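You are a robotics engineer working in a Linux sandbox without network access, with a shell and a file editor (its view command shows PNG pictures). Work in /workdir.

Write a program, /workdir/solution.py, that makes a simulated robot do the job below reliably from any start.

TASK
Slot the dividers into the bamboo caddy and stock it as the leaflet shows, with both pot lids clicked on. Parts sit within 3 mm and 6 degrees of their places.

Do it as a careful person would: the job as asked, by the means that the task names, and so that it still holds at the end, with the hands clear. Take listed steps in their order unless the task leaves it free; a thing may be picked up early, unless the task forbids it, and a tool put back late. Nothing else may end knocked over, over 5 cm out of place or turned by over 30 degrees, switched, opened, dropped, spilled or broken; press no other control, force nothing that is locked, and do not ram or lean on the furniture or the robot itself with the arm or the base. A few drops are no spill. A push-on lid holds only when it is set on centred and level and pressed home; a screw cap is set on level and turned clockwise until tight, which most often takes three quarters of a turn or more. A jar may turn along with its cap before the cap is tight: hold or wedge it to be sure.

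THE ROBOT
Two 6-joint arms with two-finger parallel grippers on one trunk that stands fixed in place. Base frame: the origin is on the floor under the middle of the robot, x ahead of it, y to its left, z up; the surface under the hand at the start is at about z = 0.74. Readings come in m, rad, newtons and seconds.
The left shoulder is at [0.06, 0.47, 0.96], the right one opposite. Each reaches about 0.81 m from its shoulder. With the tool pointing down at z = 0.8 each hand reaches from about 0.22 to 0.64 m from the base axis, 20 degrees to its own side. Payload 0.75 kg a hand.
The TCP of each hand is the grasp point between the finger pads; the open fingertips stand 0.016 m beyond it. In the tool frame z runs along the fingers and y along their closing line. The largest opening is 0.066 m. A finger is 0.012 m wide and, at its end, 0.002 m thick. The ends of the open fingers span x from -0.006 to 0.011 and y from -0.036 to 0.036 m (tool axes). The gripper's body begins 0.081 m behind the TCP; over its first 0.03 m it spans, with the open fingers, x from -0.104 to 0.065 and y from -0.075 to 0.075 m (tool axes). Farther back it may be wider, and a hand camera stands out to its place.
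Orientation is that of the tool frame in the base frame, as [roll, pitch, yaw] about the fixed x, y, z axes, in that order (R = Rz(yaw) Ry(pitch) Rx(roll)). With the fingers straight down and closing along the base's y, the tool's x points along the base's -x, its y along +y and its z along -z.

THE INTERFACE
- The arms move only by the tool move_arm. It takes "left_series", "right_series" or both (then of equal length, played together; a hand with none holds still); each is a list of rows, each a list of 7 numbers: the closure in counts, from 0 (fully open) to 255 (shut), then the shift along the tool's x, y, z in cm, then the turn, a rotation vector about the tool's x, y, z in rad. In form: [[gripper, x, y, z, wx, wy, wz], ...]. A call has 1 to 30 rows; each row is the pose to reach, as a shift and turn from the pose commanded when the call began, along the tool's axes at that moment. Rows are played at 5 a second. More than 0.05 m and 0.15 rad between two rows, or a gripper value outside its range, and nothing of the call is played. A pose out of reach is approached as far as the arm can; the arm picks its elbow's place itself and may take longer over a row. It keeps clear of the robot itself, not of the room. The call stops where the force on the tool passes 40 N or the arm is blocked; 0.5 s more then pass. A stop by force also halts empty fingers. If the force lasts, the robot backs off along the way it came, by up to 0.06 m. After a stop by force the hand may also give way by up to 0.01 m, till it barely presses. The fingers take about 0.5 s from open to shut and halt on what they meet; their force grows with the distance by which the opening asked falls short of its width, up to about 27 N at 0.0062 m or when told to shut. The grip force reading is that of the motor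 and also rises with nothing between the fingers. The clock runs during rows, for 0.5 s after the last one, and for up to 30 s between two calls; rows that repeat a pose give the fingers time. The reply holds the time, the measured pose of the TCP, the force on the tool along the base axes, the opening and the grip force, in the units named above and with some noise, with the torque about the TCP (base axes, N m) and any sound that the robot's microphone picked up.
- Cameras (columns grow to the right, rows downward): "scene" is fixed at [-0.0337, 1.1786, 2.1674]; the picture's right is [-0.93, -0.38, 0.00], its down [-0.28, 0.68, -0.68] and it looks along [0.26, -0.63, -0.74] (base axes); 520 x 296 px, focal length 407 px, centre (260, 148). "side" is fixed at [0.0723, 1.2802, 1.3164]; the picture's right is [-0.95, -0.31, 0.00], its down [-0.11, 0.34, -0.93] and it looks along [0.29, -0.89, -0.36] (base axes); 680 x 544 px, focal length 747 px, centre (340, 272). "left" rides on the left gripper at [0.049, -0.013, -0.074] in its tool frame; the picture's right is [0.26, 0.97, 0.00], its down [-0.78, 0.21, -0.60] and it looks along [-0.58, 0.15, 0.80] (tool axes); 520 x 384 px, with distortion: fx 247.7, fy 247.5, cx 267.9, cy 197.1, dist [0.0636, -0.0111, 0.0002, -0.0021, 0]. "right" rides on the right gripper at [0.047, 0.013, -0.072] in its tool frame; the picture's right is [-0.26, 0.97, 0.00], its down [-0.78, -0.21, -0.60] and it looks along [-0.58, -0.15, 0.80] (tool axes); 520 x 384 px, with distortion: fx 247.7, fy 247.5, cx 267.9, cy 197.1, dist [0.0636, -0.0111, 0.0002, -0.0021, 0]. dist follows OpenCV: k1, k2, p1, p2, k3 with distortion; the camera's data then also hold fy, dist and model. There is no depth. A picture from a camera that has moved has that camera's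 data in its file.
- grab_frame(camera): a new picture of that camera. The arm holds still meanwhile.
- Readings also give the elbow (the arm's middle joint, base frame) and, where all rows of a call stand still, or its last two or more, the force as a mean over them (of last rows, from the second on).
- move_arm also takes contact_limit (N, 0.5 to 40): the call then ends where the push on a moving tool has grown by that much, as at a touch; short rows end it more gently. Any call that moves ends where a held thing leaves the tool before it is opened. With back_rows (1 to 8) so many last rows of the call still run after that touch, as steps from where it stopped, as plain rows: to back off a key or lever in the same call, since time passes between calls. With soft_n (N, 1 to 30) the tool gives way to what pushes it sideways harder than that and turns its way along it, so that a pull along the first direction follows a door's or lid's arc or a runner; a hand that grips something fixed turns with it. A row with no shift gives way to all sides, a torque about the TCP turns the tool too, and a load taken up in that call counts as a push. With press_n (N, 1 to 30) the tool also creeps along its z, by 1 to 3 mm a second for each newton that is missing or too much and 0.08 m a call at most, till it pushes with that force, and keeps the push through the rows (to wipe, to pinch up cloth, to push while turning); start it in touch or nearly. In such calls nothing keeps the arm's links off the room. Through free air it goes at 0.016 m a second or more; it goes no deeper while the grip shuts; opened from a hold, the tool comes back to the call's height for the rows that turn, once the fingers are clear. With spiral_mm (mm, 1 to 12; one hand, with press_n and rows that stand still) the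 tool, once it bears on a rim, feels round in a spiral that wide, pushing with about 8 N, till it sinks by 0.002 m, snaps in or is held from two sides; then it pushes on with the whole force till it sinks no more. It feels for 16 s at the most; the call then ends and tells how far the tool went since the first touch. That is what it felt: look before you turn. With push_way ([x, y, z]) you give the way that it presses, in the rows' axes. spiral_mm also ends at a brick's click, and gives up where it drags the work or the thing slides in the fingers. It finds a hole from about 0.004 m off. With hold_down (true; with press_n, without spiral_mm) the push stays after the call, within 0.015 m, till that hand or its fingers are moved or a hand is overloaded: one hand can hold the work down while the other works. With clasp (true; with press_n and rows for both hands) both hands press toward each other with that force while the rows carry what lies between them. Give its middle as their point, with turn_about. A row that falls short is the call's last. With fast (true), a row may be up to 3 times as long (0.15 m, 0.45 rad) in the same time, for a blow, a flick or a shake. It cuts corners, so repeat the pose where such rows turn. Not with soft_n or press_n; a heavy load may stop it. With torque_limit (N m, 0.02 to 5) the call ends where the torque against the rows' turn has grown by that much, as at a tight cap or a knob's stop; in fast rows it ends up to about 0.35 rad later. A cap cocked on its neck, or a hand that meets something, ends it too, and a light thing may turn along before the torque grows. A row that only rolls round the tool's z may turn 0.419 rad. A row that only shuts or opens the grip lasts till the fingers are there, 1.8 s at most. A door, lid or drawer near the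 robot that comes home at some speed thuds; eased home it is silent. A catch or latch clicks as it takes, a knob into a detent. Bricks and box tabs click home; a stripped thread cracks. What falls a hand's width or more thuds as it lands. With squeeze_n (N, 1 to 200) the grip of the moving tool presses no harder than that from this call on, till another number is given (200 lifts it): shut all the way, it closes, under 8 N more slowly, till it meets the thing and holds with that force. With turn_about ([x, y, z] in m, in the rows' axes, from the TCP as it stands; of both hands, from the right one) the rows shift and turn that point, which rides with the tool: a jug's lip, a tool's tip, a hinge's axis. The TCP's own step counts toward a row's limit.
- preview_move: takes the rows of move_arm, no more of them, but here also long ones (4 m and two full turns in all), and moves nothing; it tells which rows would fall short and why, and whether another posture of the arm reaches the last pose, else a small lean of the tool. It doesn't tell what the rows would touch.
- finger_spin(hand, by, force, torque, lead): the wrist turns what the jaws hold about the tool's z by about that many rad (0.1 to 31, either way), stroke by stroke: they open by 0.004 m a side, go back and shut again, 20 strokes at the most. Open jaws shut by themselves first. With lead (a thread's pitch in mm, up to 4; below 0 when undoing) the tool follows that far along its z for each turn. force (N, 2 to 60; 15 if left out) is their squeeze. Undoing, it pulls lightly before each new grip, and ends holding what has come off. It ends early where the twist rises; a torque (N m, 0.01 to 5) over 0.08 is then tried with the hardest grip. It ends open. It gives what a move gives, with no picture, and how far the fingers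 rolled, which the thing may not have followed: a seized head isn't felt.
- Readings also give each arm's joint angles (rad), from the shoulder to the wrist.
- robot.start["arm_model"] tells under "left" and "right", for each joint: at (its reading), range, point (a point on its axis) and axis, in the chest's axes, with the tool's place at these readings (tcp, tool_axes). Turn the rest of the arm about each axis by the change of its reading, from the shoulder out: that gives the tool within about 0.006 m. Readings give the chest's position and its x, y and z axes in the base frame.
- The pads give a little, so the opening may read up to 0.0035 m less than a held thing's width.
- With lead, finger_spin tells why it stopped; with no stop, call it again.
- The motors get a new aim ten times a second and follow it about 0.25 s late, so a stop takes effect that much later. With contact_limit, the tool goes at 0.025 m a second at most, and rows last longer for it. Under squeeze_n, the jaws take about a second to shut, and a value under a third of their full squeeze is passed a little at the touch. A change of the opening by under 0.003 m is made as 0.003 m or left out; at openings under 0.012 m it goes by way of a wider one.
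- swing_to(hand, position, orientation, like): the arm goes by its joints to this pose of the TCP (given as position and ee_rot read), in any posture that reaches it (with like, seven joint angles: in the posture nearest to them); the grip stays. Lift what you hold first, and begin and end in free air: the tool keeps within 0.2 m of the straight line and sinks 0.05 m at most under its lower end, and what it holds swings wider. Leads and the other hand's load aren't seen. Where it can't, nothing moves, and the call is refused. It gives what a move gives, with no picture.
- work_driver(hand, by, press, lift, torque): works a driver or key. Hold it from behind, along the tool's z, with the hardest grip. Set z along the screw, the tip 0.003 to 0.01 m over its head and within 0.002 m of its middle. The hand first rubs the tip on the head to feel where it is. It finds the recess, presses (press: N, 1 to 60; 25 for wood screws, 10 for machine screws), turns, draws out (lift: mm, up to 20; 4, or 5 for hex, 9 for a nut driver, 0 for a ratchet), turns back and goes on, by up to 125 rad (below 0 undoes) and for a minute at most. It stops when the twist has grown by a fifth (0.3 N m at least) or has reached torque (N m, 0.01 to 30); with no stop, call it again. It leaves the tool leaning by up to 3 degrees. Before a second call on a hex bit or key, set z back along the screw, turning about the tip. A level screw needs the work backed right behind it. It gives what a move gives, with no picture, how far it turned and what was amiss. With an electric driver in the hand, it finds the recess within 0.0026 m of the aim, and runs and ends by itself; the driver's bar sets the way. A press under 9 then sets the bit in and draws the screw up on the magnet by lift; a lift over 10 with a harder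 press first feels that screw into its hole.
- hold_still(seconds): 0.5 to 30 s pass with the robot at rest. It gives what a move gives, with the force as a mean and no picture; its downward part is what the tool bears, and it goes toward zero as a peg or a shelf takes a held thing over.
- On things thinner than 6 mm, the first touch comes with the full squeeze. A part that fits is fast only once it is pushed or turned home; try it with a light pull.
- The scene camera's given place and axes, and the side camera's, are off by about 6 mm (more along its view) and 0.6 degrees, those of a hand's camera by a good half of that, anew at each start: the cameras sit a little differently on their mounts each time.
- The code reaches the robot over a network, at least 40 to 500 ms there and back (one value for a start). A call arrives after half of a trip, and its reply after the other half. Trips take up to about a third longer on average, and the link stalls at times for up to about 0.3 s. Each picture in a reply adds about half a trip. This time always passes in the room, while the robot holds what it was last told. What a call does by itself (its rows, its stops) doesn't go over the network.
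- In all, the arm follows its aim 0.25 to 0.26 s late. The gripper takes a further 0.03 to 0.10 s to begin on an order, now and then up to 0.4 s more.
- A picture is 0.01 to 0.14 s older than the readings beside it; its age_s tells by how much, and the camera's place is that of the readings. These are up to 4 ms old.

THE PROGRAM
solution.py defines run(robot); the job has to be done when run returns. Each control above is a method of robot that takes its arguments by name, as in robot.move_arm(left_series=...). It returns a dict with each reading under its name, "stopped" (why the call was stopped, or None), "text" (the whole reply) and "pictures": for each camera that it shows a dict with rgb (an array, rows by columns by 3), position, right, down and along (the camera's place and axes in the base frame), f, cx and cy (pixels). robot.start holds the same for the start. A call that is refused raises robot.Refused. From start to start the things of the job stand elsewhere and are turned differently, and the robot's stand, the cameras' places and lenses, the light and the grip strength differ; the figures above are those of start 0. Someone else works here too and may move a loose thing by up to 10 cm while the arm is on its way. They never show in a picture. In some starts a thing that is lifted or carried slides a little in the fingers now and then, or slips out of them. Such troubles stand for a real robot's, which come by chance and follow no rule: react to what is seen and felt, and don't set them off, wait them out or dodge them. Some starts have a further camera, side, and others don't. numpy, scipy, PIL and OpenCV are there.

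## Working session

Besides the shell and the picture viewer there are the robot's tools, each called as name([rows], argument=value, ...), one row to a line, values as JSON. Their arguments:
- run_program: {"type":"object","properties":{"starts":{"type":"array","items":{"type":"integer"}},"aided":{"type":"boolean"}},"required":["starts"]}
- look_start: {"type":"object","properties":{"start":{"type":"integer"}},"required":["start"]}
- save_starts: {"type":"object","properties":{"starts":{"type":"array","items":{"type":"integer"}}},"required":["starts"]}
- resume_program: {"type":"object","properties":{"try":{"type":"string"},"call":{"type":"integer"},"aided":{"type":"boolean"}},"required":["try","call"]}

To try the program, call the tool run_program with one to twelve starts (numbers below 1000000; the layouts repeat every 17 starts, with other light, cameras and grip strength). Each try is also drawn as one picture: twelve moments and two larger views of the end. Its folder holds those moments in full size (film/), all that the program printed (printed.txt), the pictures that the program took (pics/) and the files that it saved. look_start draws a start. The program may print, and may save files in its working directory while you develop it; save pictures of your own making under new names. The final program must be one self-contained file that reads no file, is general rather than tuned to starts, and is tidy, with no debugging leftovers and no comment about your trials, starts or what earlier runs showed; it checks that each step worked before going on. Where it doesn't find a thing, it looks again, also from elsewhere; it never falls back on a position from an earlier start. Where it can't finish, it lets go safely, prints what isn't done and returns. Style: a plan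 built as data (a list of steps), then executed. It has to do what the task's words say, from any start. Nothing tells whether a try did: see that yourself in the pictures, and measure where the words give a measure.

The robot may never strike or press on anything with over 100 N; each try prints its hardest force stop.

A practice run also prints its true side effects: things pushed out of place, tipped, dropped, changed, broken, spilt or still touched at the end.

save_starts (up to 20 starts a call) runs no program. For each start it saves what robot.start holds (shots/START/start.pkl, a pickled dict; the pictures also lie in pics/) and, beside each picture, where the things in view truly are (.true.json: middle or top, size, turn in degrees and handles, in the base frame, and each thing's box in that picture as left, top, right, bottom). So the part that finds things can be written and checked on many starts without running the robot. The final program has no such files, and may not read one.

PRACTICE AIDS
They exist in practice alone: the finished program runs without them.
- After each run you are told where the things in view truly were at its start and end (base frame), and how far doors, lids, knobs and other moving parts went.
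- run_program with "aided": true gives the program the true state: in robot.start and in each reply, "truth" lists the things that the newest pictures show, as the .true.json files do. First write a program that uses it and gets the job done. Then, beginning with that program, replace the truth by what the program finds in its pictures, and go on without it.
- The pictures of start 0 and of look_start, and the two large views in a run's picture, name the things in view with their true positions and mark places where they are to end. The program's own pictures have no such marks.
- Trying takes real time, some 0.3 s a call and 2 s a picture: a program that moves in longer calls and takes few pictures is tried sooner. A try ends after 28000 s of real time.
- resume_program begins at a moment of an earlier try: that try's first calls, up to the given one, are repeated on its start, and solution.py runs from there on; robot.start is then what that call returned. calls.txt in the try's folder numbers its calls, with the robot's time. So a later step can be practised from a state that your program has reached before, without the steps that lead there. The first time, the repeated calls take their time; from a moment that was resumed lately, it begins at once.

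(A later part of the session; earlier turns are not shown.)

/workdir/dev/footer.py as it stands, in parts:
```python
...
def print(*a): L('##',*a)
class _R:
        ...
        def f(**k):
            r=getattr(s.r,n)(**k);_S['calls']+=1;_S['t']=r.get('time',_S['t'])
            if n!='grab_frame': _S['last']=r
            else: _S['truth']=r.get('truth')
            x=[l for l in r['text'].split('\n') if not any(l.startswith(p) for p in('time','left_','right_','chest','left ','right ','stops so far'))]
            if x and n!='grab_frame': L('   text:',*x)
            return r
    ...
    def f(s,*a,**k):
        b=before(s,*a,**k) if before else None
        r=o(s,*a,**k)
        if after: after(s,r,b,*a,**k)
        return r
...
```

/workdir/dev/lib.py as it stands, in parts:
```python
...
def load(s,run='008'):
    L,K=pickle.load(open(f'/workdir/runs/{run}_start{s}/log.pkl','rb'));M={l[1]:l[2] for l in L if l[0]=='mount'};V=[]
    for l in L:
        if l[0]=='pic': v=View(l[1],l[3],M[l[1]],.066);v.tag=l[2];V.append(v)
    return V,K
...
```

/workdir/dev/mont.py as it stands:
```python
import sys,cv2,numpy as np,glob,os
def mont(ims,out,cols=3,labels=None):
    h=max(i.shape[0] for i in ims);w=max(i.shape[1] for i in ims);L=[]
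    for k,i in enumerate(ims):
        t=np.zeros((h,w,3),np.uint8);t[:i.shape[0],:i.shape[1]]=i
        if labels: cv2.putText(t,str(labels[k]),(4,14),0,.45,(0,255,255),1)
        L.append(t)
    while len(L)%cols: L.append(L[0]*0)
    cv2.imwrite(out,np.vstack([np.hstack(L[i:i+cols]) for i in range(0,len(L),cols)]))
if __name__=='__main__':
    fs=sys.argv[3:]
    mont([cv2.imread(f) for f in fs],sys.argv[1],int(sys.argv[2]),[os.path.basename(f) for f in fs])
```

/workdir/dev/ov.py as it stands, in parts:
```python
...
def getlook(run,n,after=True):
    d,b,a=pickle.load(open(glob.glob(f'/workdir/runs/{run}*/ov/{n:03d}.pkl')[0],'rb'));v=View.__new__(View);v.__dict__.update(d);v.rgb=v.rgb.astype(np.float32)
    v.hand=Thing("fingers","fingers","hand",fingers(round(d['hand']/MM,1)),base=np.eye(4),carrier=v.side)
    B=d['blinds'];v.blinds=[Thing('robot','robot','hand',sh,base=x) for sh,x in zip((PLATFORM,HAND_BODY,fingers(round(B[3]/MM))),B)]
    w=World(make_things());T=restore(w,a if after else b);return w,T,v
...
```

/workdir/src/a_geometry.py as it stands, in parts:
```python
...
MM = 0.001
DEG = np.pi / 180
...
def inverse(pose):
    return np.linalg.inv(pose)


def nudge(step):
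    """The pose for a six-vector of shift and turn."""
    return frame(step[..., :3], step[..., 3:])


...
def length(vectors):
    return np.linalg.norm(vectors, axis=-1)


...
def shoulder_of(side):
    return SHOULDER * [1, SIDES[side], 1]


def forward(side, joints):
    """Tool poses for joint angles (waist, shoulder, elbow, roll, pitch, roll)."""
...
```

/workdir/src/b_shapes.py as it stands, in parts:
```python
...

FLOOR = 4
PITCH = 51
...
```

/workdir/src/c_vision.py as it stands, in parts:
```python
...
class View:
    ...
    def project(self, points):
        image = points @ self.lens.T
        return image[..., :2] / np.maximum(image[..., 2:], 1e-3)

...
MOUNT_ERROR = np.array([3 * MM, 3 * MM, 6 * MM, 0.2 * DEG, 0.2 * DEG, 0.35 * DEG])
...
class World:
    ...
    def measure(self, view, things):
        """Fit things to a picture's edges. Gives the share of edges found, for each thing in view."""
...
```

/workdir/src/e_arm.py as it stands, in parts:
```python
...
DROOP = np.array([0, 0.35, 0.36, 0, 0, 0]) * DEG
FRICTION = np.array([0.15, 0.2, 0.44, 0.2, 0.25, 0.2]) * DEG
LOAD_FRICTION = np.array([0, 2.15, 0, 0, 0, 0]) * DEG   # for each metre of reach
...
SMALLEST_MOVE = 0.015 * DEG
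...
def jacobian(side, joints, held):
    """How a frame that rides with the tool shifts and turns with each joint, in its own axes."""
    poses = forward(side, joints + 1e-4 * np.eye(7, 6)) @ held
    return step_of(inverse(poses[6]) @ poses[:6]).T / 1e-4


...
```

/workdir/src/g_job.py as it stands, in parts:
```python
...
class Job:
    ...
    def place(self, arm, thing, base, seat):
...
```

```bash
cd /workdir && cut -c1-200 runs/015*/log.txt | head -110
```

```text
PICK long divider left tilt 0 v [-24.0 0.0 39.0] call 58 t 130.3
  look 1 l longd=54 | err [-3.1 -1.1 0.2] tilt 0 z [6.0 42.0]
    reach z=71.2 [0.5 -0.9 0.5 0.2 0.2 0.2] F [ 1 -3  6]
  look 2 l longd=62 | err [-2.8 -1.5 0.2] tilt 0 z [6.0 42.0]
    reach z=63.2 [1.8 -0.8 0.8 0.4 0.6 -0.1] F [-1  2  5]
    reach z=52.2 [-0.8 0.4 -0.9 0.3 -0.1 -0.1] F [ 1 -3  6]
    reach z=45.2 [0.7 -0.5 0.9 0.2 0.8 -0.2] F [1 3 6]
    fingers -> 3.9 33.5
    reach z=69.0 [-0.8 0.1 0.0 0.1 0.0 0.3] F [  0   1 -10]
  look 3 l longd=52 hand [-0.1 1.5 -1.1 0.2] | err [-4.1 -1.2 -1.1] tilt 1 z [31.0 67.0]
PLACE long divider caddy [0.0 0.0 4.0] call 71
  look 4 l longd=23 | rel [-1.0 -0.0 69.7 0.3 0.1 0.1] hand [-0.1 1.5 -1.1 0.2] | err [-1.4 0.2 -1.1] tilt 1 z [74.0 112.0]
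    reach z=58.3 [-0.6 1.4 -0.3 0.0 0.0 0.1] F [-2  2  5]
  look 5 l longd=33 | rel [-0.8 1.6 53.6 0.1 0.2 0.2] hand [-0.1 1.5 -1.1 0.2] | err [-1.6 -0.0 -1.1] tilt 1 z [59.0 95.0]
  look 6 r longd=84 | rel [-1.1 1.2 53.7 -0.5 -0.0 0.2] hand [-0.4 1.1 -0.9 -0.0] | err [-2.0 0.1 -1.0] tilt 1 z [59.0 95.0]
    reach z=50.3 [1.3 -0.7 -0.7 -0.9 0.0 0.1] F [-4  4  4]
    trim 9
  look 7 l longd=84 | rel [0.9 0.4 44.4 0.2 -0.5 0.0] hand [-0.2 0.1 -0.5 -0.1] | err [-2.8 0.5 -0.4] tilt 1 z [48.0 86.0]
  look 8 r longd=86 | rel [1.0 0.5 44.6 0.2 -0.5 0.0] hand [-0.1 0.1 -0.3 -0.1] | err [-2.9 0.3 -0.1] tilt 1 z [48.0 86.0]
    trim 12
  look 9 l longd=84 | rel [-0.6 1.5 43.5 0.4 -0.0 0.1] hand [-0.2 -0.1 -0.3 -0.0] | err [-2.7 -0.4 -0.3] tilt 0 z [48.0 84.0]
  look 10 r longd=87 | rel [-0.5 1.6 43.6 0.5 -0.1 0.1] hand [-0.2 -0.1 -0.2 -0.1] | err [-2.8 -0.5 -0.2] tilt 0 z [48.0 84.0]
    trim 13
  look 11 l longd=85 | rel [-0.9 0.8 42.2 0.4 0.2 0.1] hand [-0.3 -0.2 -0.4 -0.0] | err [-2.5 -0.1 -0.6] tilt 0 z [46.0 83.0]
  look 12 r longd=84 | rel [-0.8 0.8 42.4 0.4 0.2 0.1] hand [-0.2 -0.1 -0.2 -0.0] | err [-2.5 -0.3 -0.3] tilt 0 z [46.0 83.0]
    dip 6.8 went 4.7 [-6  6  4]
  look 13 l longd=84 | rel [-3.1 -0.8 36.5 -0.1 1.8 0.1] hand [-1.3 -0.4 -1.2 1.3] | err [-2.7 0.6 -1.2] tilt 1 z [41.0 79.0]
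  look 14 r longd=64 | rel [-2.0 -0.6 37.4 -0.1 0.7 0.2] hand [-0.4 -0.2 -0.4 0.1] | err [-2.6 -0.1 -0.4] tilt 1 z [41.0 79.0]
    reach z=56.3 [-1.4 0.2 -0.0 0.3 0.1 0.1] F [ 8 -6 -6]
  look 15 l longd=83 | rel [-2.9 0.2 50.6 0.5 1.5 -0.0] hand [-1.5 -0.4 -1.7 1.4] | err [-2.9 0.5 -1.1] tilt 0 z [56.0 92.0]
  look 16 r longd=85 | rel [-1.6 0.5 51.9 0.5 0.1 0.1] hand [-0.3 -0.2 -0.4 0.0] | err [-2.8 -0.4 0.2] tilt 0 z [56.0 92.0]
    reach z=50.3 [0.5 2.2 1.4 0.8 -0.3 0.1] F [-1  1  4]
    trim 12
  look 17 l longd=84 | rel [-0.1 1.0 44.7 0.4 -0.2 0.1] hand [-0.5 -0.3 -0.7 0.1] | err [-2.3 0.1 -1.0] tilt 0 z [49.0 86.0]
  look 18 r longd=86 | rel [0.1 1.1 45.0 0.4 -0.2 0.1] hand [-0.3 -0.3 -0.4 0.0] | err [-2.3 -0.1 -0.7] tilt 0 z [49.0 86.0]
    trim 5
  look 19 l longd=84 | rel [0.9 1.6 45.2 0.7 -0.2 -0.1] hand [-0.4 -0.3 -0.6 0.0] | err [-2.9 0.1 -0.5] tilt 1 z [50.0 86.0]
  look 20 r longd=87 | rel [1.0 1.6 45.4 0.7 -0.2 -0.1] hand [-0.3 -0.3 -0.4 0.0] | err [-2.9 -0.0 -0.3] tilt 1 z [50.0 86.0]
    trim 0
    dip 9.9 went 7.6 [-7  5  4]
  look 21 l longd=83 | rel [-2.8 -0.7 36.4 -0.1 1.8 -0.0] hand [-1.5 -0.4 -1.6 1.4] | err [-2.7 0.1 -1.3] tilt 1 z [41.0 79.0]
  look 22 r longd=65 | rel [-1.7 -0.5 37.4 -0.1 0.5 0.1] hand [-0.5 -0.2 -0.5 0.2] | err [-2.6 -0.7 -0.3] tilt 1 z [41.0 79.0]
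    reach z=56.3 [-0.7 -2.8 -2.3 -0.1 0.3 -0.1] F [ 2  0 -9]
  look 23 l longd=84 | rel [-2.0 -2.9 48.3 0.1 1.9 -0.2] hand [-1.7 -0.4 -1.9 1.7] | err [-2.9 0.6 -1.4] tilt 0 z [54.0 91.0]
  look 24 r longd=84 | rel [-0.6 -2.6 49.7 0.0 0.3 -0.1] hand [-0.5 -0.2 -0.6 0.1] | err [-2.8 -0.4 -0.0] tilt 0 z [54.0 91.0]
    reach z=50.3 [-0.6 -1.9 -2.0 -0.0 0.2 -0.1] F [-10   8   3]
    trim 5
  look 25 l longd=84 | rel [-0.0 1.4 42.9 0.5 -0.1 -0.2] hand [-0.6 -0.3 -0.9 0.2] | err [-2.8 -0.2 -0.8] tilt 0 z [48.0 84.0]
  look 26 r longd=86 | rel [0.2 1.5 43.4 0.5 -0.1 -0.2] hand [-0.4 -0.2 -0.5 0.1] | err [-2.8 -0.4 -0.4] tilt 0 z [48.0 84.0]
    trim 4
  look 27 l longd=83 | rel [-0.4 0.9 43.3 0.3 -0.2 -0.1] hand [-0.5 -0.3 -0.7 0.2] | err [-2.3 0.2 -0.3] tilt 0 z [48.0 84.0]
  look 28 r longd=86 | rel [-0.2 1.0 43.5 0.3 -0.2 -0.1] hand [-0.4 -0.3 -0.5 0.1] | err [-2.3 0.1 -0.2] tilt 0 z [48.0 84.0]
    trim 0
    dip 7.9 went 5.6 [-6  5  3]
  look 29 l longd=83 | rel [-2.9 -1.1 36.9 -0.3 1.6 0.1] hand [-1.6 -0.4 -1.7 1.5] | err [-3.1 0.2 -1.8] tilt 1 z [42.0 79.0]
  look 30 r longd=75 | rel [-1.7 -0.9 38.1 -0.3 0.4 0.2] hand [-0.5 -0.2 -0.5 0.3] | err [-3.0 -0.6 -0.6] tilt 1 z [42.0 79.0]
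    reach z=56.3 [0.1 -0.7 -0.2 0.3 0.0 0.1] F [ 6 -4 -8]
  look 31 l longd=84 | rel [-1.3 -1.1 50.4 0.4 1.6 -0.1] hand [-1.8 -0.4 -1.9 1.8] | err [-2.3 0.8 -1.3] tilt 0 z [56.0 92.0]
  look 32 r longd=84 | rel [0.0 -0.9 51.8 0.3 -0.0 0.0] hand [-0.5 -0.2 -0.5 0.2] | err [-2.2 -0.1 0.1] tilt 0 z [56.0 92.0]
    reach z=50.3 [0.7 1.3 1.7 0.8 -0.0 -0.4] F [-3  3  4]
    trim 3
  look 33 l longd=83 | rel [-0.2 1.1 42.8 0.4 0.1 -0.0] hand [-0.6 -0.3 -0.8 0.2] | err [-2.2 -0.0 -0.9] tilt 0 z [48.0 84.0]
  look 34 r longd=85 | rel [-0.1 1.2 43.1 0.4 0.1 -0.0] hand [-0.5 -0.3 -0.6 0.2] | err [-2.2 -0.2 -0.6] tilt 0 z [48.0 84.0]
    trim 0
    dip 7.3 went 6.0 [-6  5  4]
  look 35 l longd=83 | rel [-3.0 -0.7 35.8 -0.2 1.8 0.0] hand [-1.6 -0.4 -1.8 1.5] | err [-2.6 0.2 -1.9] tilt 1 z [40.0 79.0]
  look 36 r longd=62 | rel [-1.9 -0.5 36.9 -0.2 0.7 0.1] hand [-0.6 -0.3 -0.6 0.3] | err [-2.5 -0.5 -0.8] tilt 1 z [40.0 79.0]
    reach z=56.3 [-1.0 -0.8 -1.5 0.1 0.1 0.1] F [ 4 -3 -8]
  look 37 l longd=83 | rel [-2.6 -0.4 49.2 0.2 1.7 0.0] hand [-1.8 -0.4 -2.0 1.9] | err [-2.4 1.0 -1.5] tilt 0 z [55.0 91.0]
  look 38 r longd=85 | rel [-1.3 -0.1 50.4 0.2 0.2 0.1] hand [-0.7 -0.2 -0.7 0.3] | err [-2.4 0.2 -0.2] tilt 0 z [55.0 91.0]
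    reach z=50.3 [1.2 0.9 0.7 0.5 -0.3 0.1] F [0 1 5]
    trim 6
  look 39 l longd=84 | rel [0.0 1.6 43.9 0.5 -0.0 0.2] hand [-0.8 -0.3 -1.1 0.3] | err [-2.8 -0.2 -0.8] tilt 0 z [49.0 85.0]
  look 40 r longd=86 | rel [0.2 1.8 44.4 0.5 -0.1 0.2] hand [-0.6 -0.2 -0.6 0.3] | err [-2.7 -0.4 -0.3] tilt 0 z [49.0 85.0]
    trim 1
  look 41 l longd=84 | rel [0.3 1.3 44.1 0.3 -0.2 0.2] hand [-0.6 -0.3 -0.8 0.3] | err [-3.0 -0.5 -0.5] tilt 0 z [49.0 85.0]
  look 42 r longd=86 | rel [0.4 1.4 44.4 0.3 -0.2 0.2] hand [-0.6 -0.3 -0.6 0.3] | err [-3.0 -0.6 -0.3] tilt 0 z [49.0 85.0]
    trim 0
    dip 8.7 went 6.9 [ 0 -2  4]
  look 43 l longd=83 | rel [-2.1 -0.3 36.2 -0.3 1.7 0.1] hand [-1.7 -0.4 -1.9 1.7] | err [-2.3 0.5 -1.4] tilt 1 z [42.0 79.0]
  look 44 r longd=74 | rel [-0.9 -0.1 37.3 -0.3 0.2 0.2] hand [-0.6 -0.3 -0.8 0.3] | err [-2.2 -0.3 -0.3] tilt 1 z [42.0 79.0]
    reach z=33.3 [-1.1 -0.3 -0.0 -0.5 0.3 0.1] F [-5  4  4]
  look 45 l longd=85 | rel [-2.4 -0.3 27.8 -0.4 1.7 -0.0] hand [-1.7 -0.4 -1.9 1.6] | err [-2.5 0.5 -1.9] tilt 1 z [33.0 71.0]
  look 46 r longd=66 | rel [-1.2 0.0 29.0 -0.4 0.6 0.1] hand [-0.7 -0.2 -0.7 0.5] | err [-2.4 -0.2 -0.7] tilt 1 z [33.0 71.0]
    reach z=26.3 [-0.6 0.4 0.8 -0.4 0.4 0.1] F [-2  0  5]
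  look 47 l longd=87 | rel [-1.9 0.0 21.7 -0.6 1.9 -0.0] hand [-1.8 -0.5 -2.0 1.8] | err [-3.1 1.2 -1.0] tilt 1 z [27.0 64.0]
  look 48 r longd=64 | rel [-0.7 0.2 22.8 -0.6 0.6 0.1] hand [-0.7 -0.3 -0.8 0.6] | err [-3.0 0.4 0.2] tilt 1 z [27.0 64.0]
    reach z=19.3 [0.4 1.0 1.2 -0.6 0.6 0.1] F [-3  2  4]
  look 49 l longd=88 | rel [-1.2 -0.1 14.9 -0.5 1.5 0.0] hand [-1.6 -0.5 -2.0 1.5] | err [-2.6 0.2 -1.8] tilt 1 z [21.0 58.0]
  look 50 r longd=67 | rel [-0.2 0.2 16.3 -0.6 0.7 0.2] hand [-0.8 -0.4 -0.6 0.7] | err [-2.4 -0.5 -0.4] tilt 1 z [21.0 58.0]
    reach z=12.3 [-0.5 -0.4 -0.2 -0.8 0.8 0.1] F [-7  7  4]
  look 51 l longd=44 | rel [-1.4 -0.5 6.8 -0.8 1.6 0.1] hand [-1.5 -0.5 -1.5 1.5] | err [-2.5 0.3 -0.9] tilt 1 z [11.0 49.0]
  look 52 r longd=67 | rel [-0.6 -0.2 7.6 -0.7 0.9 0.2] hand [-0.9 -0.3 -0.6 0.7] | err [-2.5 -0.1 -0.1] tilt 1 z [11.0 49.0]
    reach z=5.3 [-0.7 -0.3 2.0 -0.8 1.0 0.2] F [-7  5  8]
  look 53 l longd=47 | rel [-1.1 -0.6 2.5 -0.8 0.8 0.1] hand [-1.0 -0.4 -1.1 0.6] | err [-2.5 0.3 -1.1] tilt 1 z [8.0 44.0]
  look 54 r longd=69 | rel [-0.6 -0.3 3.3 -0.6 0.3 0.2] hand [-0.6 -0.2 -0.3 0.1] | err [-2.5 -0.1 -0.4] tilt 1 z [8.0 44.0]
    reach z=2.8 [-0.2 -0.2 4.7 -0.5 0.2 0.3] F [-8  8 12]
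  look 55 l longd=46 | rel [-0.9 -0.3 2.5 -0.7 0.8 0.1] hand [-1.1 -0.4 -1.2 0.7] | err [-2.2 0.1 -1.2] tilt 1 z [8.0 44.0]
  look 56 r longd=69 | rel [-0.4 -0.1 3.2 -0.6 0.3 0.2] hand [-0.6 -0.2 -0.5 0.1] | err [-2.2 -0.3 -0.4] tilt 1 z [8.0 44.0]
    reach z=70.9 [1.1 -0.1 -0.3 -0.0 0.2 0.2] F [-1  2 -9]
  look 57 l longd=88 shortrest=43 | rel [-0.5 -0.4 3.1 -0.3 0.6 -0.0] | err [-2.5 -0.3 -0.6] tilt 0 z [8.0 44.0]
  look 58 r longd=46 | rel [-0.2 -0.3 3.7 -0.4 0.2 0.0] | err [-2.5 -0.4 -0.0] tilt 0 z [8.0 44.0]
PICK short divider 1 left tilt 0 v [-24.0 0.0 39.0] call 226 t 520.4
  look 59 l shortrest=32 shortd1=91 | err [-3.5 -0.3 0.0] tilt 0 z [6.0 42.0]
    reach z=71.0 [-1.0 0.1 -0.4 0.1 -0.3 0.1] F [ 2 -1  7]
  look 60 l shortrest=35 shortd1=88 | err [-3.4 -0.1 0.0] tilt 0 z [6.0 42.0]
    reach z=63.0 [-0.7 -0.2 0.3 -0.1 -0.3 -0.4] F [3 0 7]
    reach z=52.0 [0.8 0.7 0.6 -0.6 -0.1 0.1] F [-1 -1  6]
    reach z=45.0 [-0.2 0.2 0.3 -0.2 0.1 -0.1] F [-1  0  5]
    fingers -> 3.9 33.2
```

```bash
cd /workdir && cut -c1-200 runs/015*/log.txt | sed -n '111,140p' && cd dev && K=1.7 python ov.py 015 3 4 44 58
```

```text
    reach z=69.6 [0.6 -1.6 -0.9 0.3 0.1 -0.1] F [ -1   1 -11]
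  look 61 l shortrest=28 shortd1=67 hand [-0.7 -1.0 0.1 0.0] | err [-3.5 -1.1 1.1] tilt 0 z [31.0 68.0]
PLACE short divider 1 caddy [-51.0 0.0 4.0] call 240
  look 62 l shortd1=39 | rel [0.1 0.5 68.9 0.1 0.3 0.3] hand [-0.7 -1.0 0.1 0.1] | err [-3.8 -0.9 0.3] tilt 2 z [73.0 109.0]
    reach z=58.4 [-2.6 1.9 -2.2 0.7 1.5 -0.2] F [-5  4  3]
  look 63 l shortd1=39 | rel [-2.4 2.1 51.6 0.9 1.6 -0.1] hand [-0.7 -1.0 0.1 0.1] | err [-3.9 -1.3 -0.0] tilt 3 z [54.0 93.0]
  look 64 r longd=40 shortd1=70 | rel [-2.0 2.3 52.7 1.1 0.5 -0.1] hand [-0.3 -0.9 1.2 -1.0] | err [-3.6 -1.2 1.1] tilt 3 z [54.0 93.0]
    reach z=50.4 [-2.8 -0.5 -0.8 0.7 0.8 0.2] F [-2  2  4]
    trim 4
  look 65 l shortd1=29 | rel [1.1 -0.6 44.0 0.1 0.3 0.1] hand [-0.3 -0.9 1.2 -1.0] | err [-3.9 -1.0 1.3] tilt 2 z [46.0 84.0]
  look 66 r longd=40 shortd1=52 | rel [1.1 -0.5 44.0 0.2 0.1 0.0] hand [-0.2 -0.8 1.2 -1.2] | err [-3.9 -1.0 1.3] tilt 2 z [46.0 84.0]
    trim 0
    dip 8.1 went 5.1 [-9  5  5]
  look 67 l shortd1=48 | rel [-1.7 -0.2 38.4 0.1 1.9 0.1] hand [-1.5 -1.1 0.7 0.0] | err [-4.1 -0.2 0.7] tilt 2 z [40.0 79.0]
  look 68 r longd=41 shortd1=64 | rel [-1.2 -0.0 38.4 0.1 1.1 0.0] hand [-1.1 -1.0 0.7 -0.7] | err [-3.8 -0.2 0.7] tilt 2 z [40.0 79.0]
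    reach z=56.4 [-1.6 -0.1 -1.5 -0.2 0.7 -0.0] F [ 5 -5 -8]
  look 69 l longd=42 shortd1=37 | rel [-1.7 0.4 50.3 0.1 0.9 0.0] hand [-1.1 -1.0 0.7 -0.7] | err [-4.3 -0.6 0.7] tilt 2 z [52.0 91.0]
  look 70 r longd=43 shortd1=64 | rel [-0.9 0.4 51.2 0.1 0.2 -0.1] hand [-0.4 -1.0 1.6 -1.5] | err [-3.8 -0.8 1.5] tilt 2 z [52.0 91.0]
    reach z=50.4 [-0.8 1.2 -1.9 0.5 0.2 -0.1] F [-8  7  3]
    trim 4
  look 71 l shortd1=33 | rel [2.3 -0.5 44.2 0.1 -0.5 0.2] hand [-0.4 -1.0 1.6 -1.4] | err [-3.9 -0.9 2.5] tilt 2 z [46.0 83.0]
  look 72 r longd=43 shortd1=45 | rel [2.2 -0.4 44.0 0.2 -0.5 0.2] hand [-0.4 -0.9 1.4 -1.4] | err [-4.0 -0.9 2.4] tilt 2 z [46.0 83.0]
    trim 0
    dip 8.5 went 4.7 [-1  2  7]
  look 73 l shortd1=52 | rel [-1.6 -0.6 39.4 -0.1 0.6 -0.1] hand [-1.0 -1.3 1.6 -1.4] | err [-4.7 -0.7 1.8] tilt 2 z [40.0 79.0]
  look 74 r longd=41 shortd1=65 | rel [-1.4 -0.4 39.1 -0.1 0.7 -0.1] hand [-0.8 -1.1 1.2 -1.3] | err [-4.4 -0.7 1.4] tilt 2 z [40.0 79.0]
    reach z=56.3 [-1.7 0.5 0.1 -0.2 0.4 0.2] F [ 11 -10  -5]
  look 75 l longd=41 shortd1=38 | rel [-1.5 0.3 52.1 -0.0 0.4 0.1] hand [-0.8 -1.1 1.2 -1.3] | err [-3.5 -0.4 1.5] tilt 2 z [54.0 92.0]
  look 76 r shortd1=66 | rel [-1.1 0.4 52.4 0.1 0.4 -0.0] hand [-0.4 -1.1 1.6 -1.2] | err [-3.2 -1.6 1.8] tilt 2 z [54.0 92.0]
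    reach z=50.3 [-0.1 -0.8 1.5 -0.2 0.3 -0.1] F [ 1 -2  6]
```

View /workdir/pics/a.png

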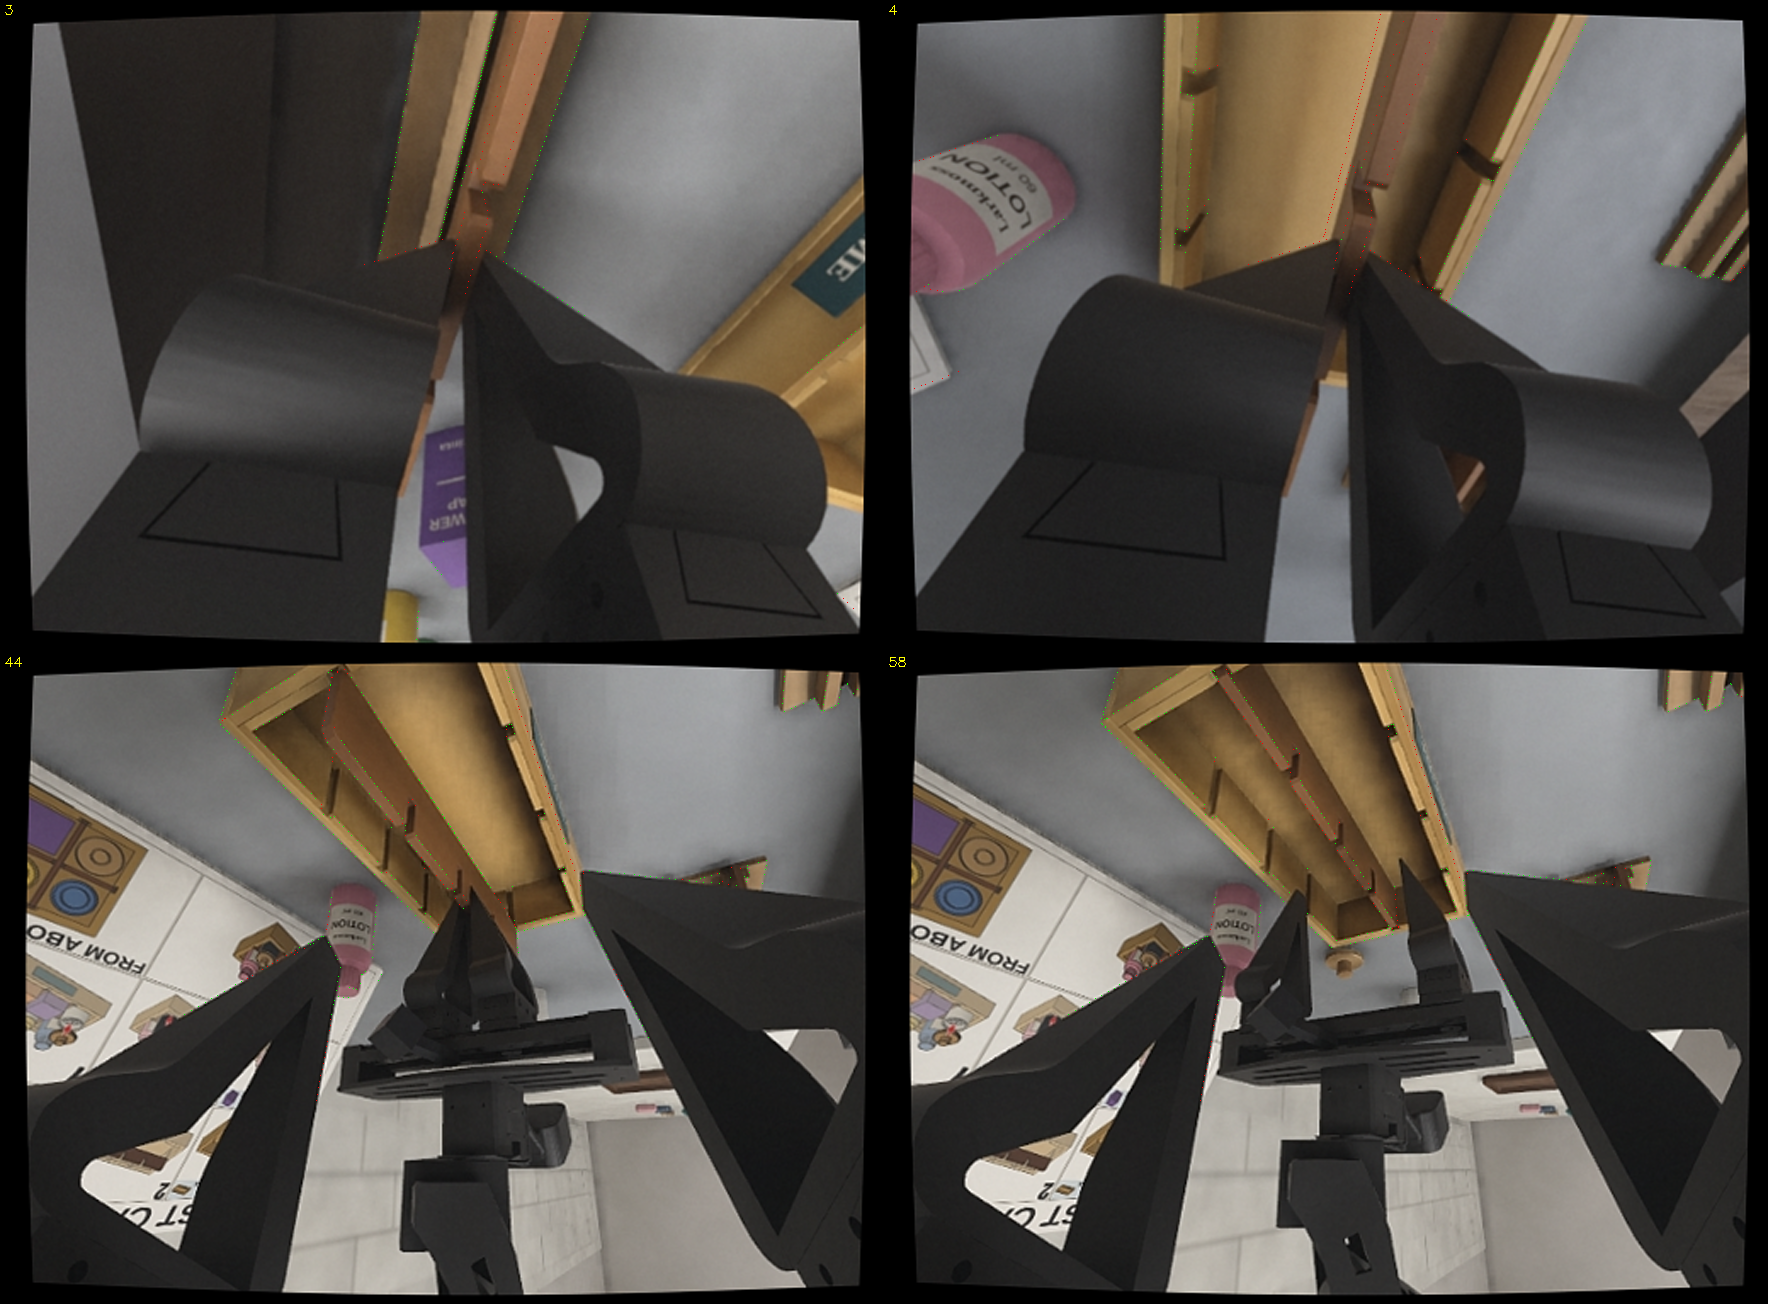

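```bash
cd /workdir/dev && K=3.5 BOX=90,360,0,190 python ov.py 015 57 58 65 66 67 68
```

```text
(no output)
```

View /workdir/pics/a.png

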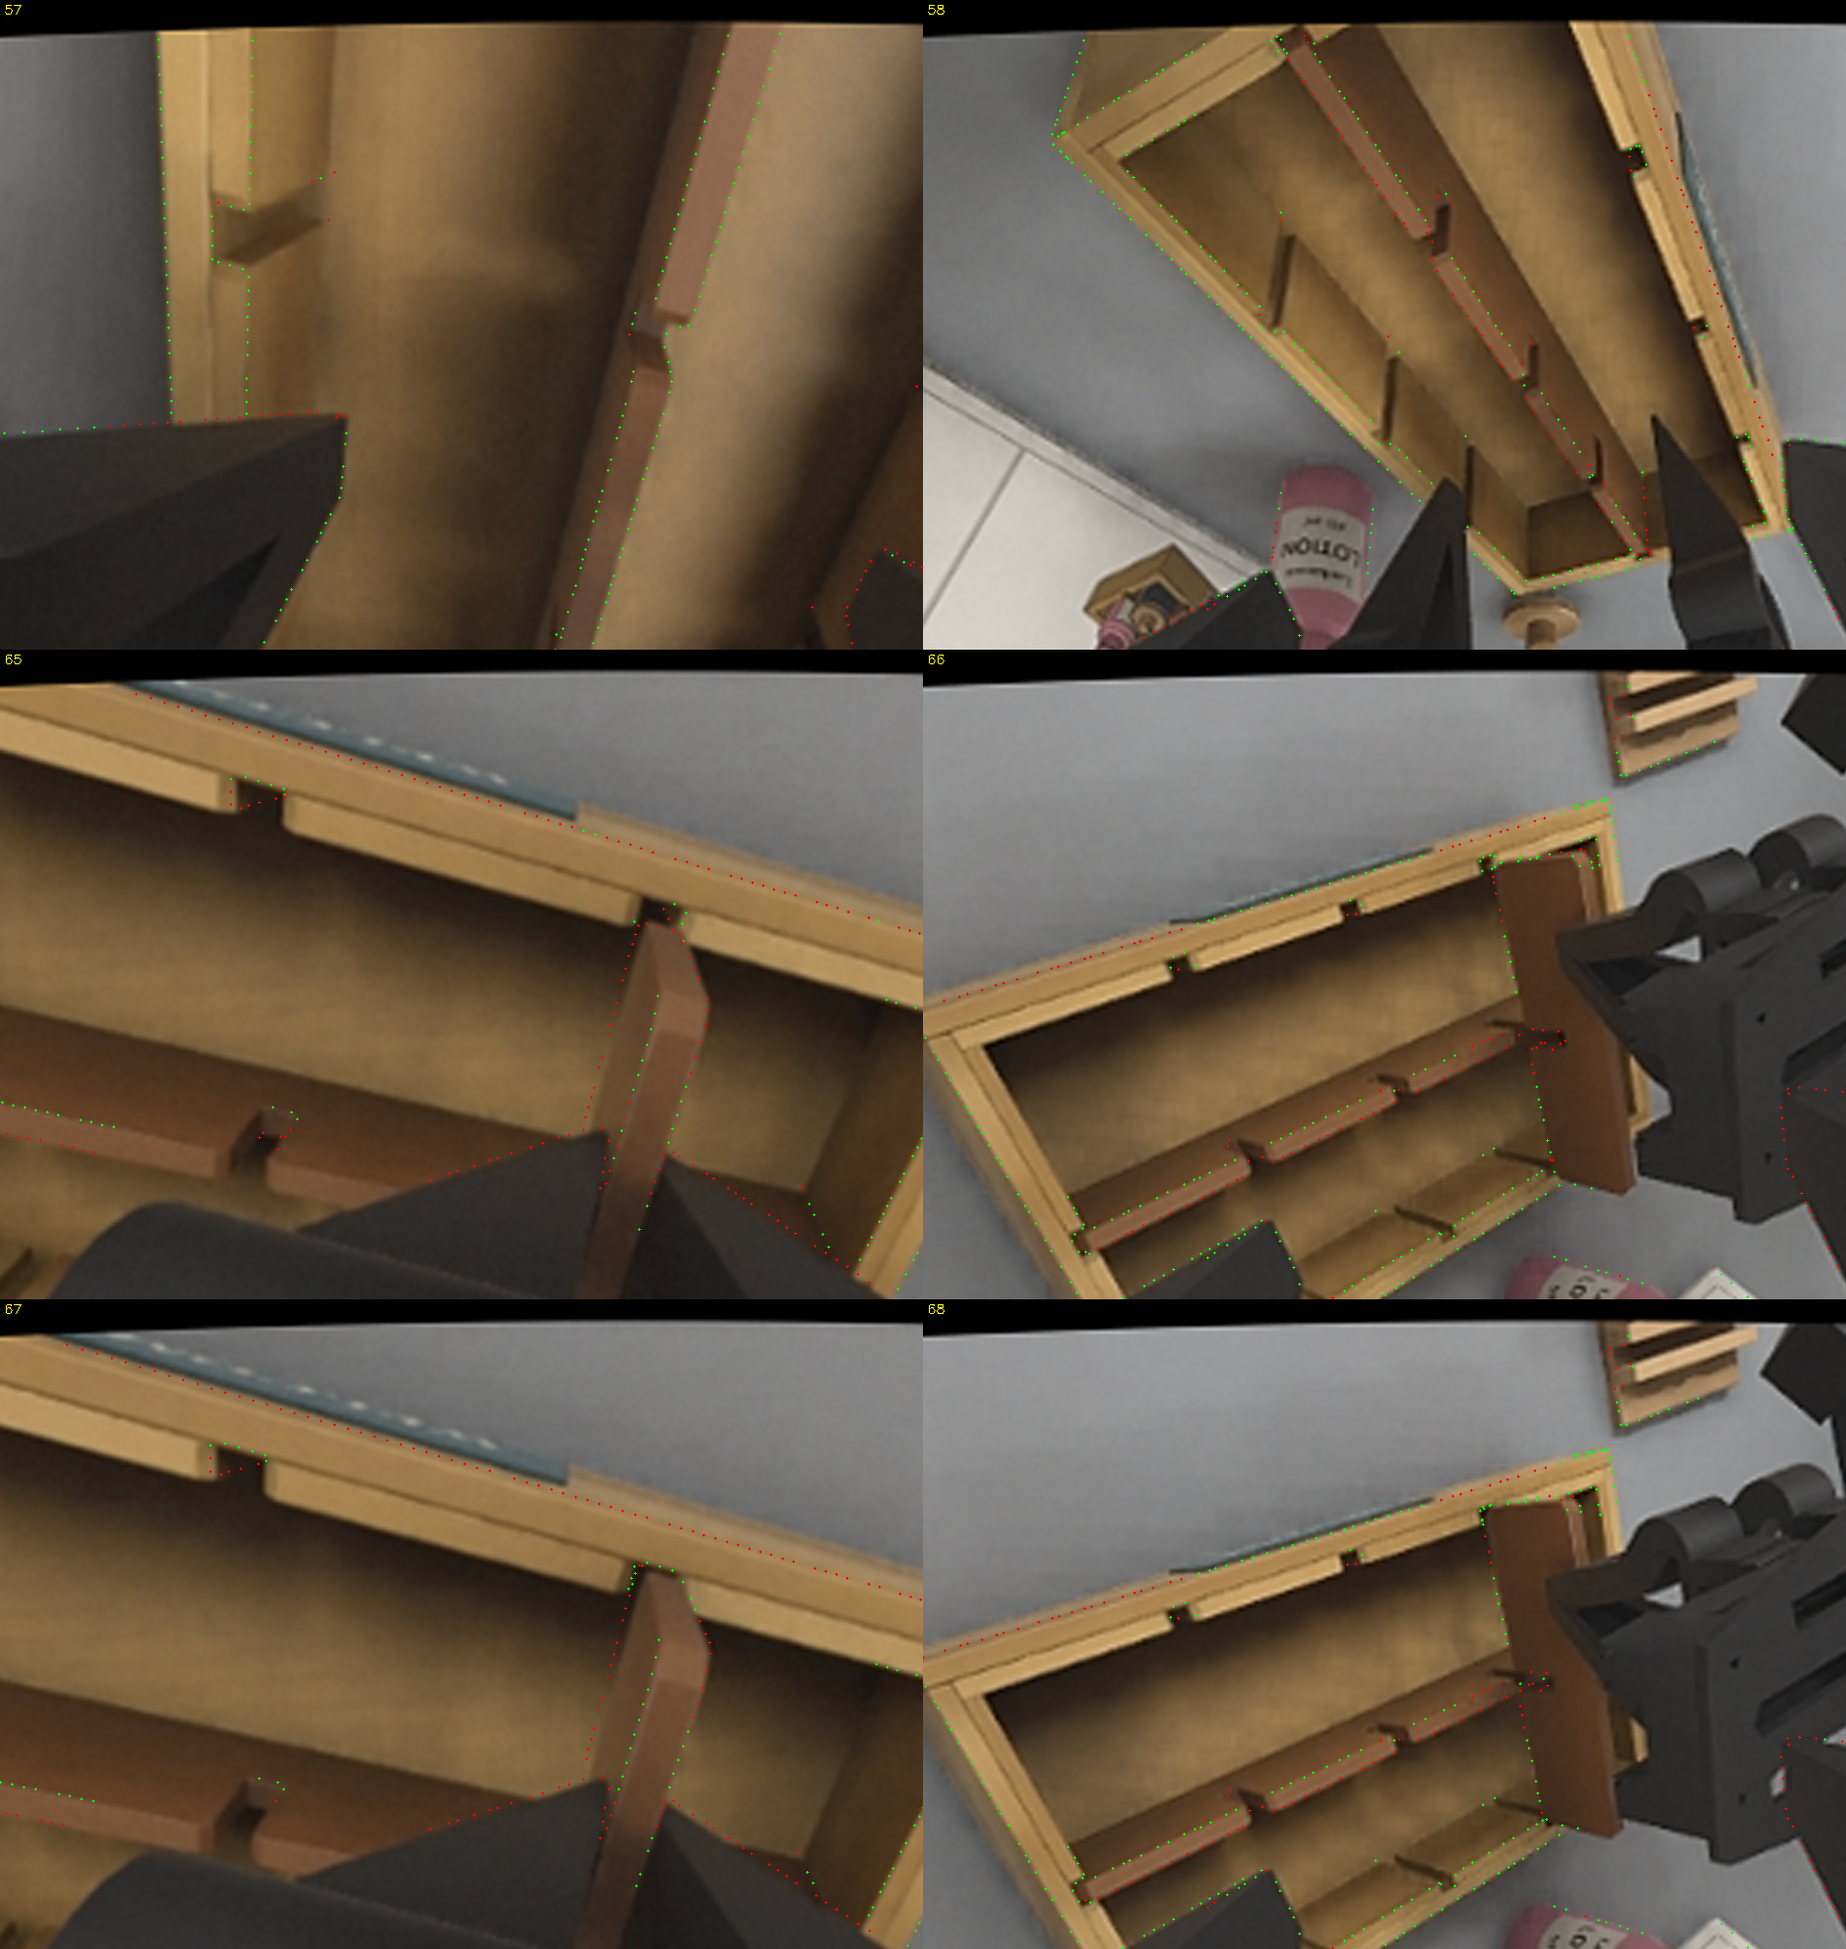

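```bash
cd /workdir && sed -i 's/^FLOOR = 4/FLOOR = 8/' src/b_shapes.py && cat > dev/m1.py <<'E'
from ov import *
run=sys.argv[1]
for n in map(int,sys.argv[2:]):
    w,T,v=getlook(run,n,False);sl=w.arm_slot[v.side][3];before=w.state[sl].copy()
    def px(s): return v.project(place(inverse(v.mount@nudge(s)),np.array([[0,0,.016],[0,0,.05]]))).ravel()
    sd=np.sqrt(np.diag(w.cov)[sl]);w.cov[sl]=0;w.cov[:,sl]=0;w.cov[sl,sl]=(MOUNT_ERROR*[.4,.4,.4,1,1,1])**2
    s=w.measure(v,[v.hand]);k=np.repeat([MM,DEG],3)
    print(n,v.side[0],'%.1f'%(2e3*abs(v.hand.shape.solids[0].corners[0,1])),'%.2f'%list(s.values())[0],before/k,'->',w.state[sl]/k,px(before),px(w.state[sl]),sd/k if n<3 else '')
E
cd dev && python m1.py 015 1 2 3 4 5 7 45 57 59 60 61 62 65 67 6 44 66
```

```text
1 l 21.6 0.81 [-0.44  1.71 -3.96 -0.09  0.11 -0.06] -> [-0.39  1.57 -4.18 -0.06  0.1  -0.14] [267.22 160.08 267.07 129.71] [267.18 160.63 267.11 130.24] [0.28 0.27 0.35 0.07 0.11 0.12]
2 l 21.6 0.72 [-0.41  1.72 -3.94 -0.09  0.1  -0.06] -> [-0.33  1.54 -4.04 -0.07  0.1  -0.08] [267.16 160.08 267.03 129.71] [267.01 160.6  266.93 130.17] [0.27 0.27 0.35 0.07 0.1  0.12]
3 l 3.9 0.61 [-0.34  1.78 -3.97 -0.07  0.08 -0.06] -> [-0.32  1.59 -4.17 -0.05  0.08 -0.07] [267.11 160.05 267.02 129.72] [267.05 160.61 266.97 130.23] 
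4 l 3.9 0.22 [-0.14  1.85 -4.03 -0.07  0.04 -0.03] -> [-0.14  1.85 -4.03 -0.07  0.04 -0.03] [266.77 159.88 266.75 129.59] [266.77 159.88 266.75 129.59] 
5 l 3.9 0.00 [-0.15  1.86 -4.03 -0.08  0.05 -0.02] -> [-0.15  1.86 -4.03 -0.08  0.05 -0.02] [266.78 159.83 266.75 129.55] [266.78 159.83 266.75 129.55] 
7 l 3.9 0.03 [-0.1   1.89 -4.04 -0.07  0.03 -0.02] -> [-0.1   1.89 -4.04 -0.07  0.03 -0.02] [266.72 159.8  266.72 129.53] [266.72 159.8  266.72 129.53] 
45 l 3.9 0.03 [-0.43  1.92 -4.12 -0.09  0.1  -0.05] -> [-0.43  1.92 -4.12 -0.09  0.1  -0.05] [267.21 159.69 267.07 129.44] [267.21 159.69 267.07 129.44] 
57 l 65.7 0.50 [-0.47  1.93 -4.14 -0.09  0.11 -0.05] -> [-0.47  1.58 -3.97 -0.08  0.12 -0.13] [267.25 159.66 267.08 129.43] [267.28 160.5  267.16 130.07] 
59 l 20.7 0.69 [-0.48  1.93 -4.13 -0.08  0.12 -0.05] -> [-0.43  1.51 -3.63 -0.04  0.12 -0.07] [267.26 159.69 267.09 129.45] [267.12 160.68 266.98 130.17] 
60 l 20.7 0.51 [-0.48  1.97 -4.19 -0.08  0.13 -0.03] -> [-0.38  1.6  -3.97 -0.05  0.13 -0.07] [267.19 159.65 267.01 129.44] [266.98 160.56 266.87 130.14] 
61 l 3.9 0.54 [-0.48  1.98 -4.21 -0.07  0.13 -0.03] -> [-0.41  1.71 -4.51 -0.05  0.13 -0.06] [267.18 159.65 267.   129.45] [267.04 160.48 266.91 130.21] 
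62 l 3.9 0.70 [-0.54  1.97 -4.18 -0.07  0.16 -0.05] -> [-0.38  1.71 -4.47 -0.04  0.17 -0.08] [267.2  159.66 267.   129.45] [266.82 160.49 266.72 130.21] 
65 l 3.9 0.62 [-0.54  2.03 -4.14 -0.05  0.16 -0.04] -> [-0.49  1.73 -4.49 -0.03  0.17 -0.11] [267.22 159.59 267.02 129.41] [267.09 160.5  266.95 130.24] 
67 l 3.9 0.57 [-0.55  2.07 -4.12 -0.04  0.16 -0.04] -> [-0.48  1.77 -4.45 -0.02  0.17 -0.09] [267.23 159.54 267.03 129.38] [267.07 160.46 266.92 130.21] 
6 r 66.0 0.74 [ -0.17   1.27 -10.6    0.01   0.14   0.35] -> [ -0.35   1.29 -10.83  -0.03   0.15   0.27] [267.29 166.09 266.82 135.79] [267.69 165.94 267.19 135.68] 
44 r 66.0 0.67 [ -0.14   1.53 -10.42   0.1    0.14   0.37] -> [ -0.33   1.41 -10.78   0.05   0.15   0.27] [267.23 165.85 266.76 135.66] [267.68 165.99 267.18 135.79] 
66 r 66.0 0.61 [ -0.07   1.63 -10.43   0.1    0.11   0.37] -> [ -0.23   1.52 -11.08   0.07   0.12   0.31] [267.18 165.6  266.74 135.46] [267.56 165.9  267.09 135.8 ] 
```

```bash
cd /workdir && cat > dev/m2.py <<'E'
from lib import *
M=sum([pickle.load(open(f,'rb')) for r in sys.argv[1:] for f in glob.glob(f'/workdir/runs/{r}*/moves.pkl')],[])
P=[m for m in M if len(m)==5]
tau=[];e=[];g=[]
for side,q,aim,F,Mo in P:
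    T=forward(side,q);J=jacobian(side,q,np.eye(4));R=T[:3,:3]
    tau.append(J[:3].T@R.T@F+J[3:].T@R.T@Mo);e.append(q-aim)
tau=np.array(tau);e=np.array(e)
for j in range(6):
    A=np.c_[e[:,j],np.ones(len(e))];c,*_=np.linalg.lstsq(A,tau[:,j],rcond=None);print(j,c,np.std(A@c-tau[:,j]),np.std(tau[:,j]))
Fo=[m for m in M if len(m)==9]
for j in range(6):
  for way in(1,-1):
    o=[]
    for nm,f in(('runup',lambda m:m[8]<.0016),('<.3',lambda m:m[8]>.0016 and abs(m[2]-m[1])[j]<.3*DEG),('<1',lambda m:m[8]>.0016 and .3*DEG<abs(m[2]-m[1])[j]<1*DEG),('<3',lambda m:m[8]>.0016 and DEG<abs(m[2]-m[1])[j]<3*DEG),('long',lambda m:m[8]>.0016 and abs(m[2]-m[1])[j]>3*DEG)):
        S=[m for m in Fo if m[5][j]==way and abs(m[2]-m[1])[j]>SMALLEST_MOVE and f(m) and m[0]=='left']
        if S:
            ld=lambda m:LOAD_FRICTION[j]*length((forward(m[0],m[3])[:3,3]-shoulder_of(m[0]))[:2])
            x=np.array([(m[3]-m[4])[j]-(DROOP[j]+ld(m)-way*(FRICTION[j]+ld(m))) for m in S])/DEG;y=np.array([(m[3]-m[2])[j] for m in S])/DEG
            o.append('%s n%d %.2f±%.2f (%.2f)'%(nm,len(S),np.median(x),x.std(),np.sqrt((y**2).mean())))
    print(j,way,*o,sep=' | ')
E
cd dev && python m2.py 015
```

```text
0 [79.2  -0.03] 0.37507387701794054 0.407300994991779
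1 [68.49 -1.04] 1.1964944325655764 1.510490399754139
2 [363.17  -1.69] 1.7055643790711894 2.4667861182492934
3 [6.32 0.03] 0.14895526031492637 0.15101780590745947
4 [-22.57   0.51] 1.5838503102611066 1.588291865837249
5 [-0.95  0.  ] 0.04405359163766076 0.044248211161362565
0 | 1 | <.3 n5 0.05±0.04 (0.07) | <1 n1 -0.03±0.00 (0.09) | long n7 -0.04±0.13 (0.15)
0 | -1 | runup n16 0.02±0.05 (0.05) | <.3 n4 -0.03±0.06 (0.03) | <1 n1 0.10±0.00 (0.06) | long n9 0.02±0.07 (0.07)
1 | 1 | runup n72 -0.01±0.09 (0.10) | <1 n19 -0.12±0.16 (0.21) | <3 n17 -0.14±0.36 (0.37) | long n12 -0.12±0.15 (0.19)
1 | -1 | <3 n10 0.04±0.09 (0.12) | long n7 -0.11±0.13 (0.14)
2 | 1 | runup n2 0.15±0.16 (0.10) | <1 n1 0.12±0.00 (0.03) | <3 n3 -0.11±0.16 (0.09) | long n8 0.07±0.21 (0.22)
2 | -1 | <1 n3 0.00±0.05 (0.19) | <3 n1 -0.73±0.00 (0.78) | long n7 0.17±0.27 (0.34)
3 | 1 | runup n9 0.18±0.13 (0.14) | <.3 n9 -0.14±0.25 (0.23) | <1 n5 -0.03±0.14 (0.17) | <3 n2 0.03±0.06 (0.09) | long n6 0.03±0.18 (0.20)
3 | -1 | runup n27 -0.05±0.19 (0.16) | <.3 n7 0.13±0.25 (0.23) | <1 n3 0.18±0.23 (0.32) | <3 n2 0.02±0.10 (0.26) | long n5 -0.14±0.17 (0.22)
4 | 1 | runup n61 -0.12±0.18 (0.20) | <1 n7 0.20±0.08 (0.35) | <3 n5 0.36±0.25 (0.29) | long n7 -0.03±0.20 (0.28)
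4 | -1 | <1 n16 -0.24±0.25 (0.24) | <3 n9 -0.26±0.32 (0.33) | long n11 -0.18±0.27 (0.27)
5 | 1 | runup n44 0.00±0.19 (0.20) | <.3 n7 -0.14±0.12 (0.12) | <1 n2 0.08±0.21 (0.23) | long n11 -0.02±0.17 (0.20)
5 | -1 | runup n13 -0.14±0.14 (0.15) | <.3 n9 -0.05±0.19 (0.18) | <1 n7 0.13±0.22 (0.30) | <3 n1 -0.23±0.00 (0.25) | long n6 -0.04±0.16 (0.17)
```

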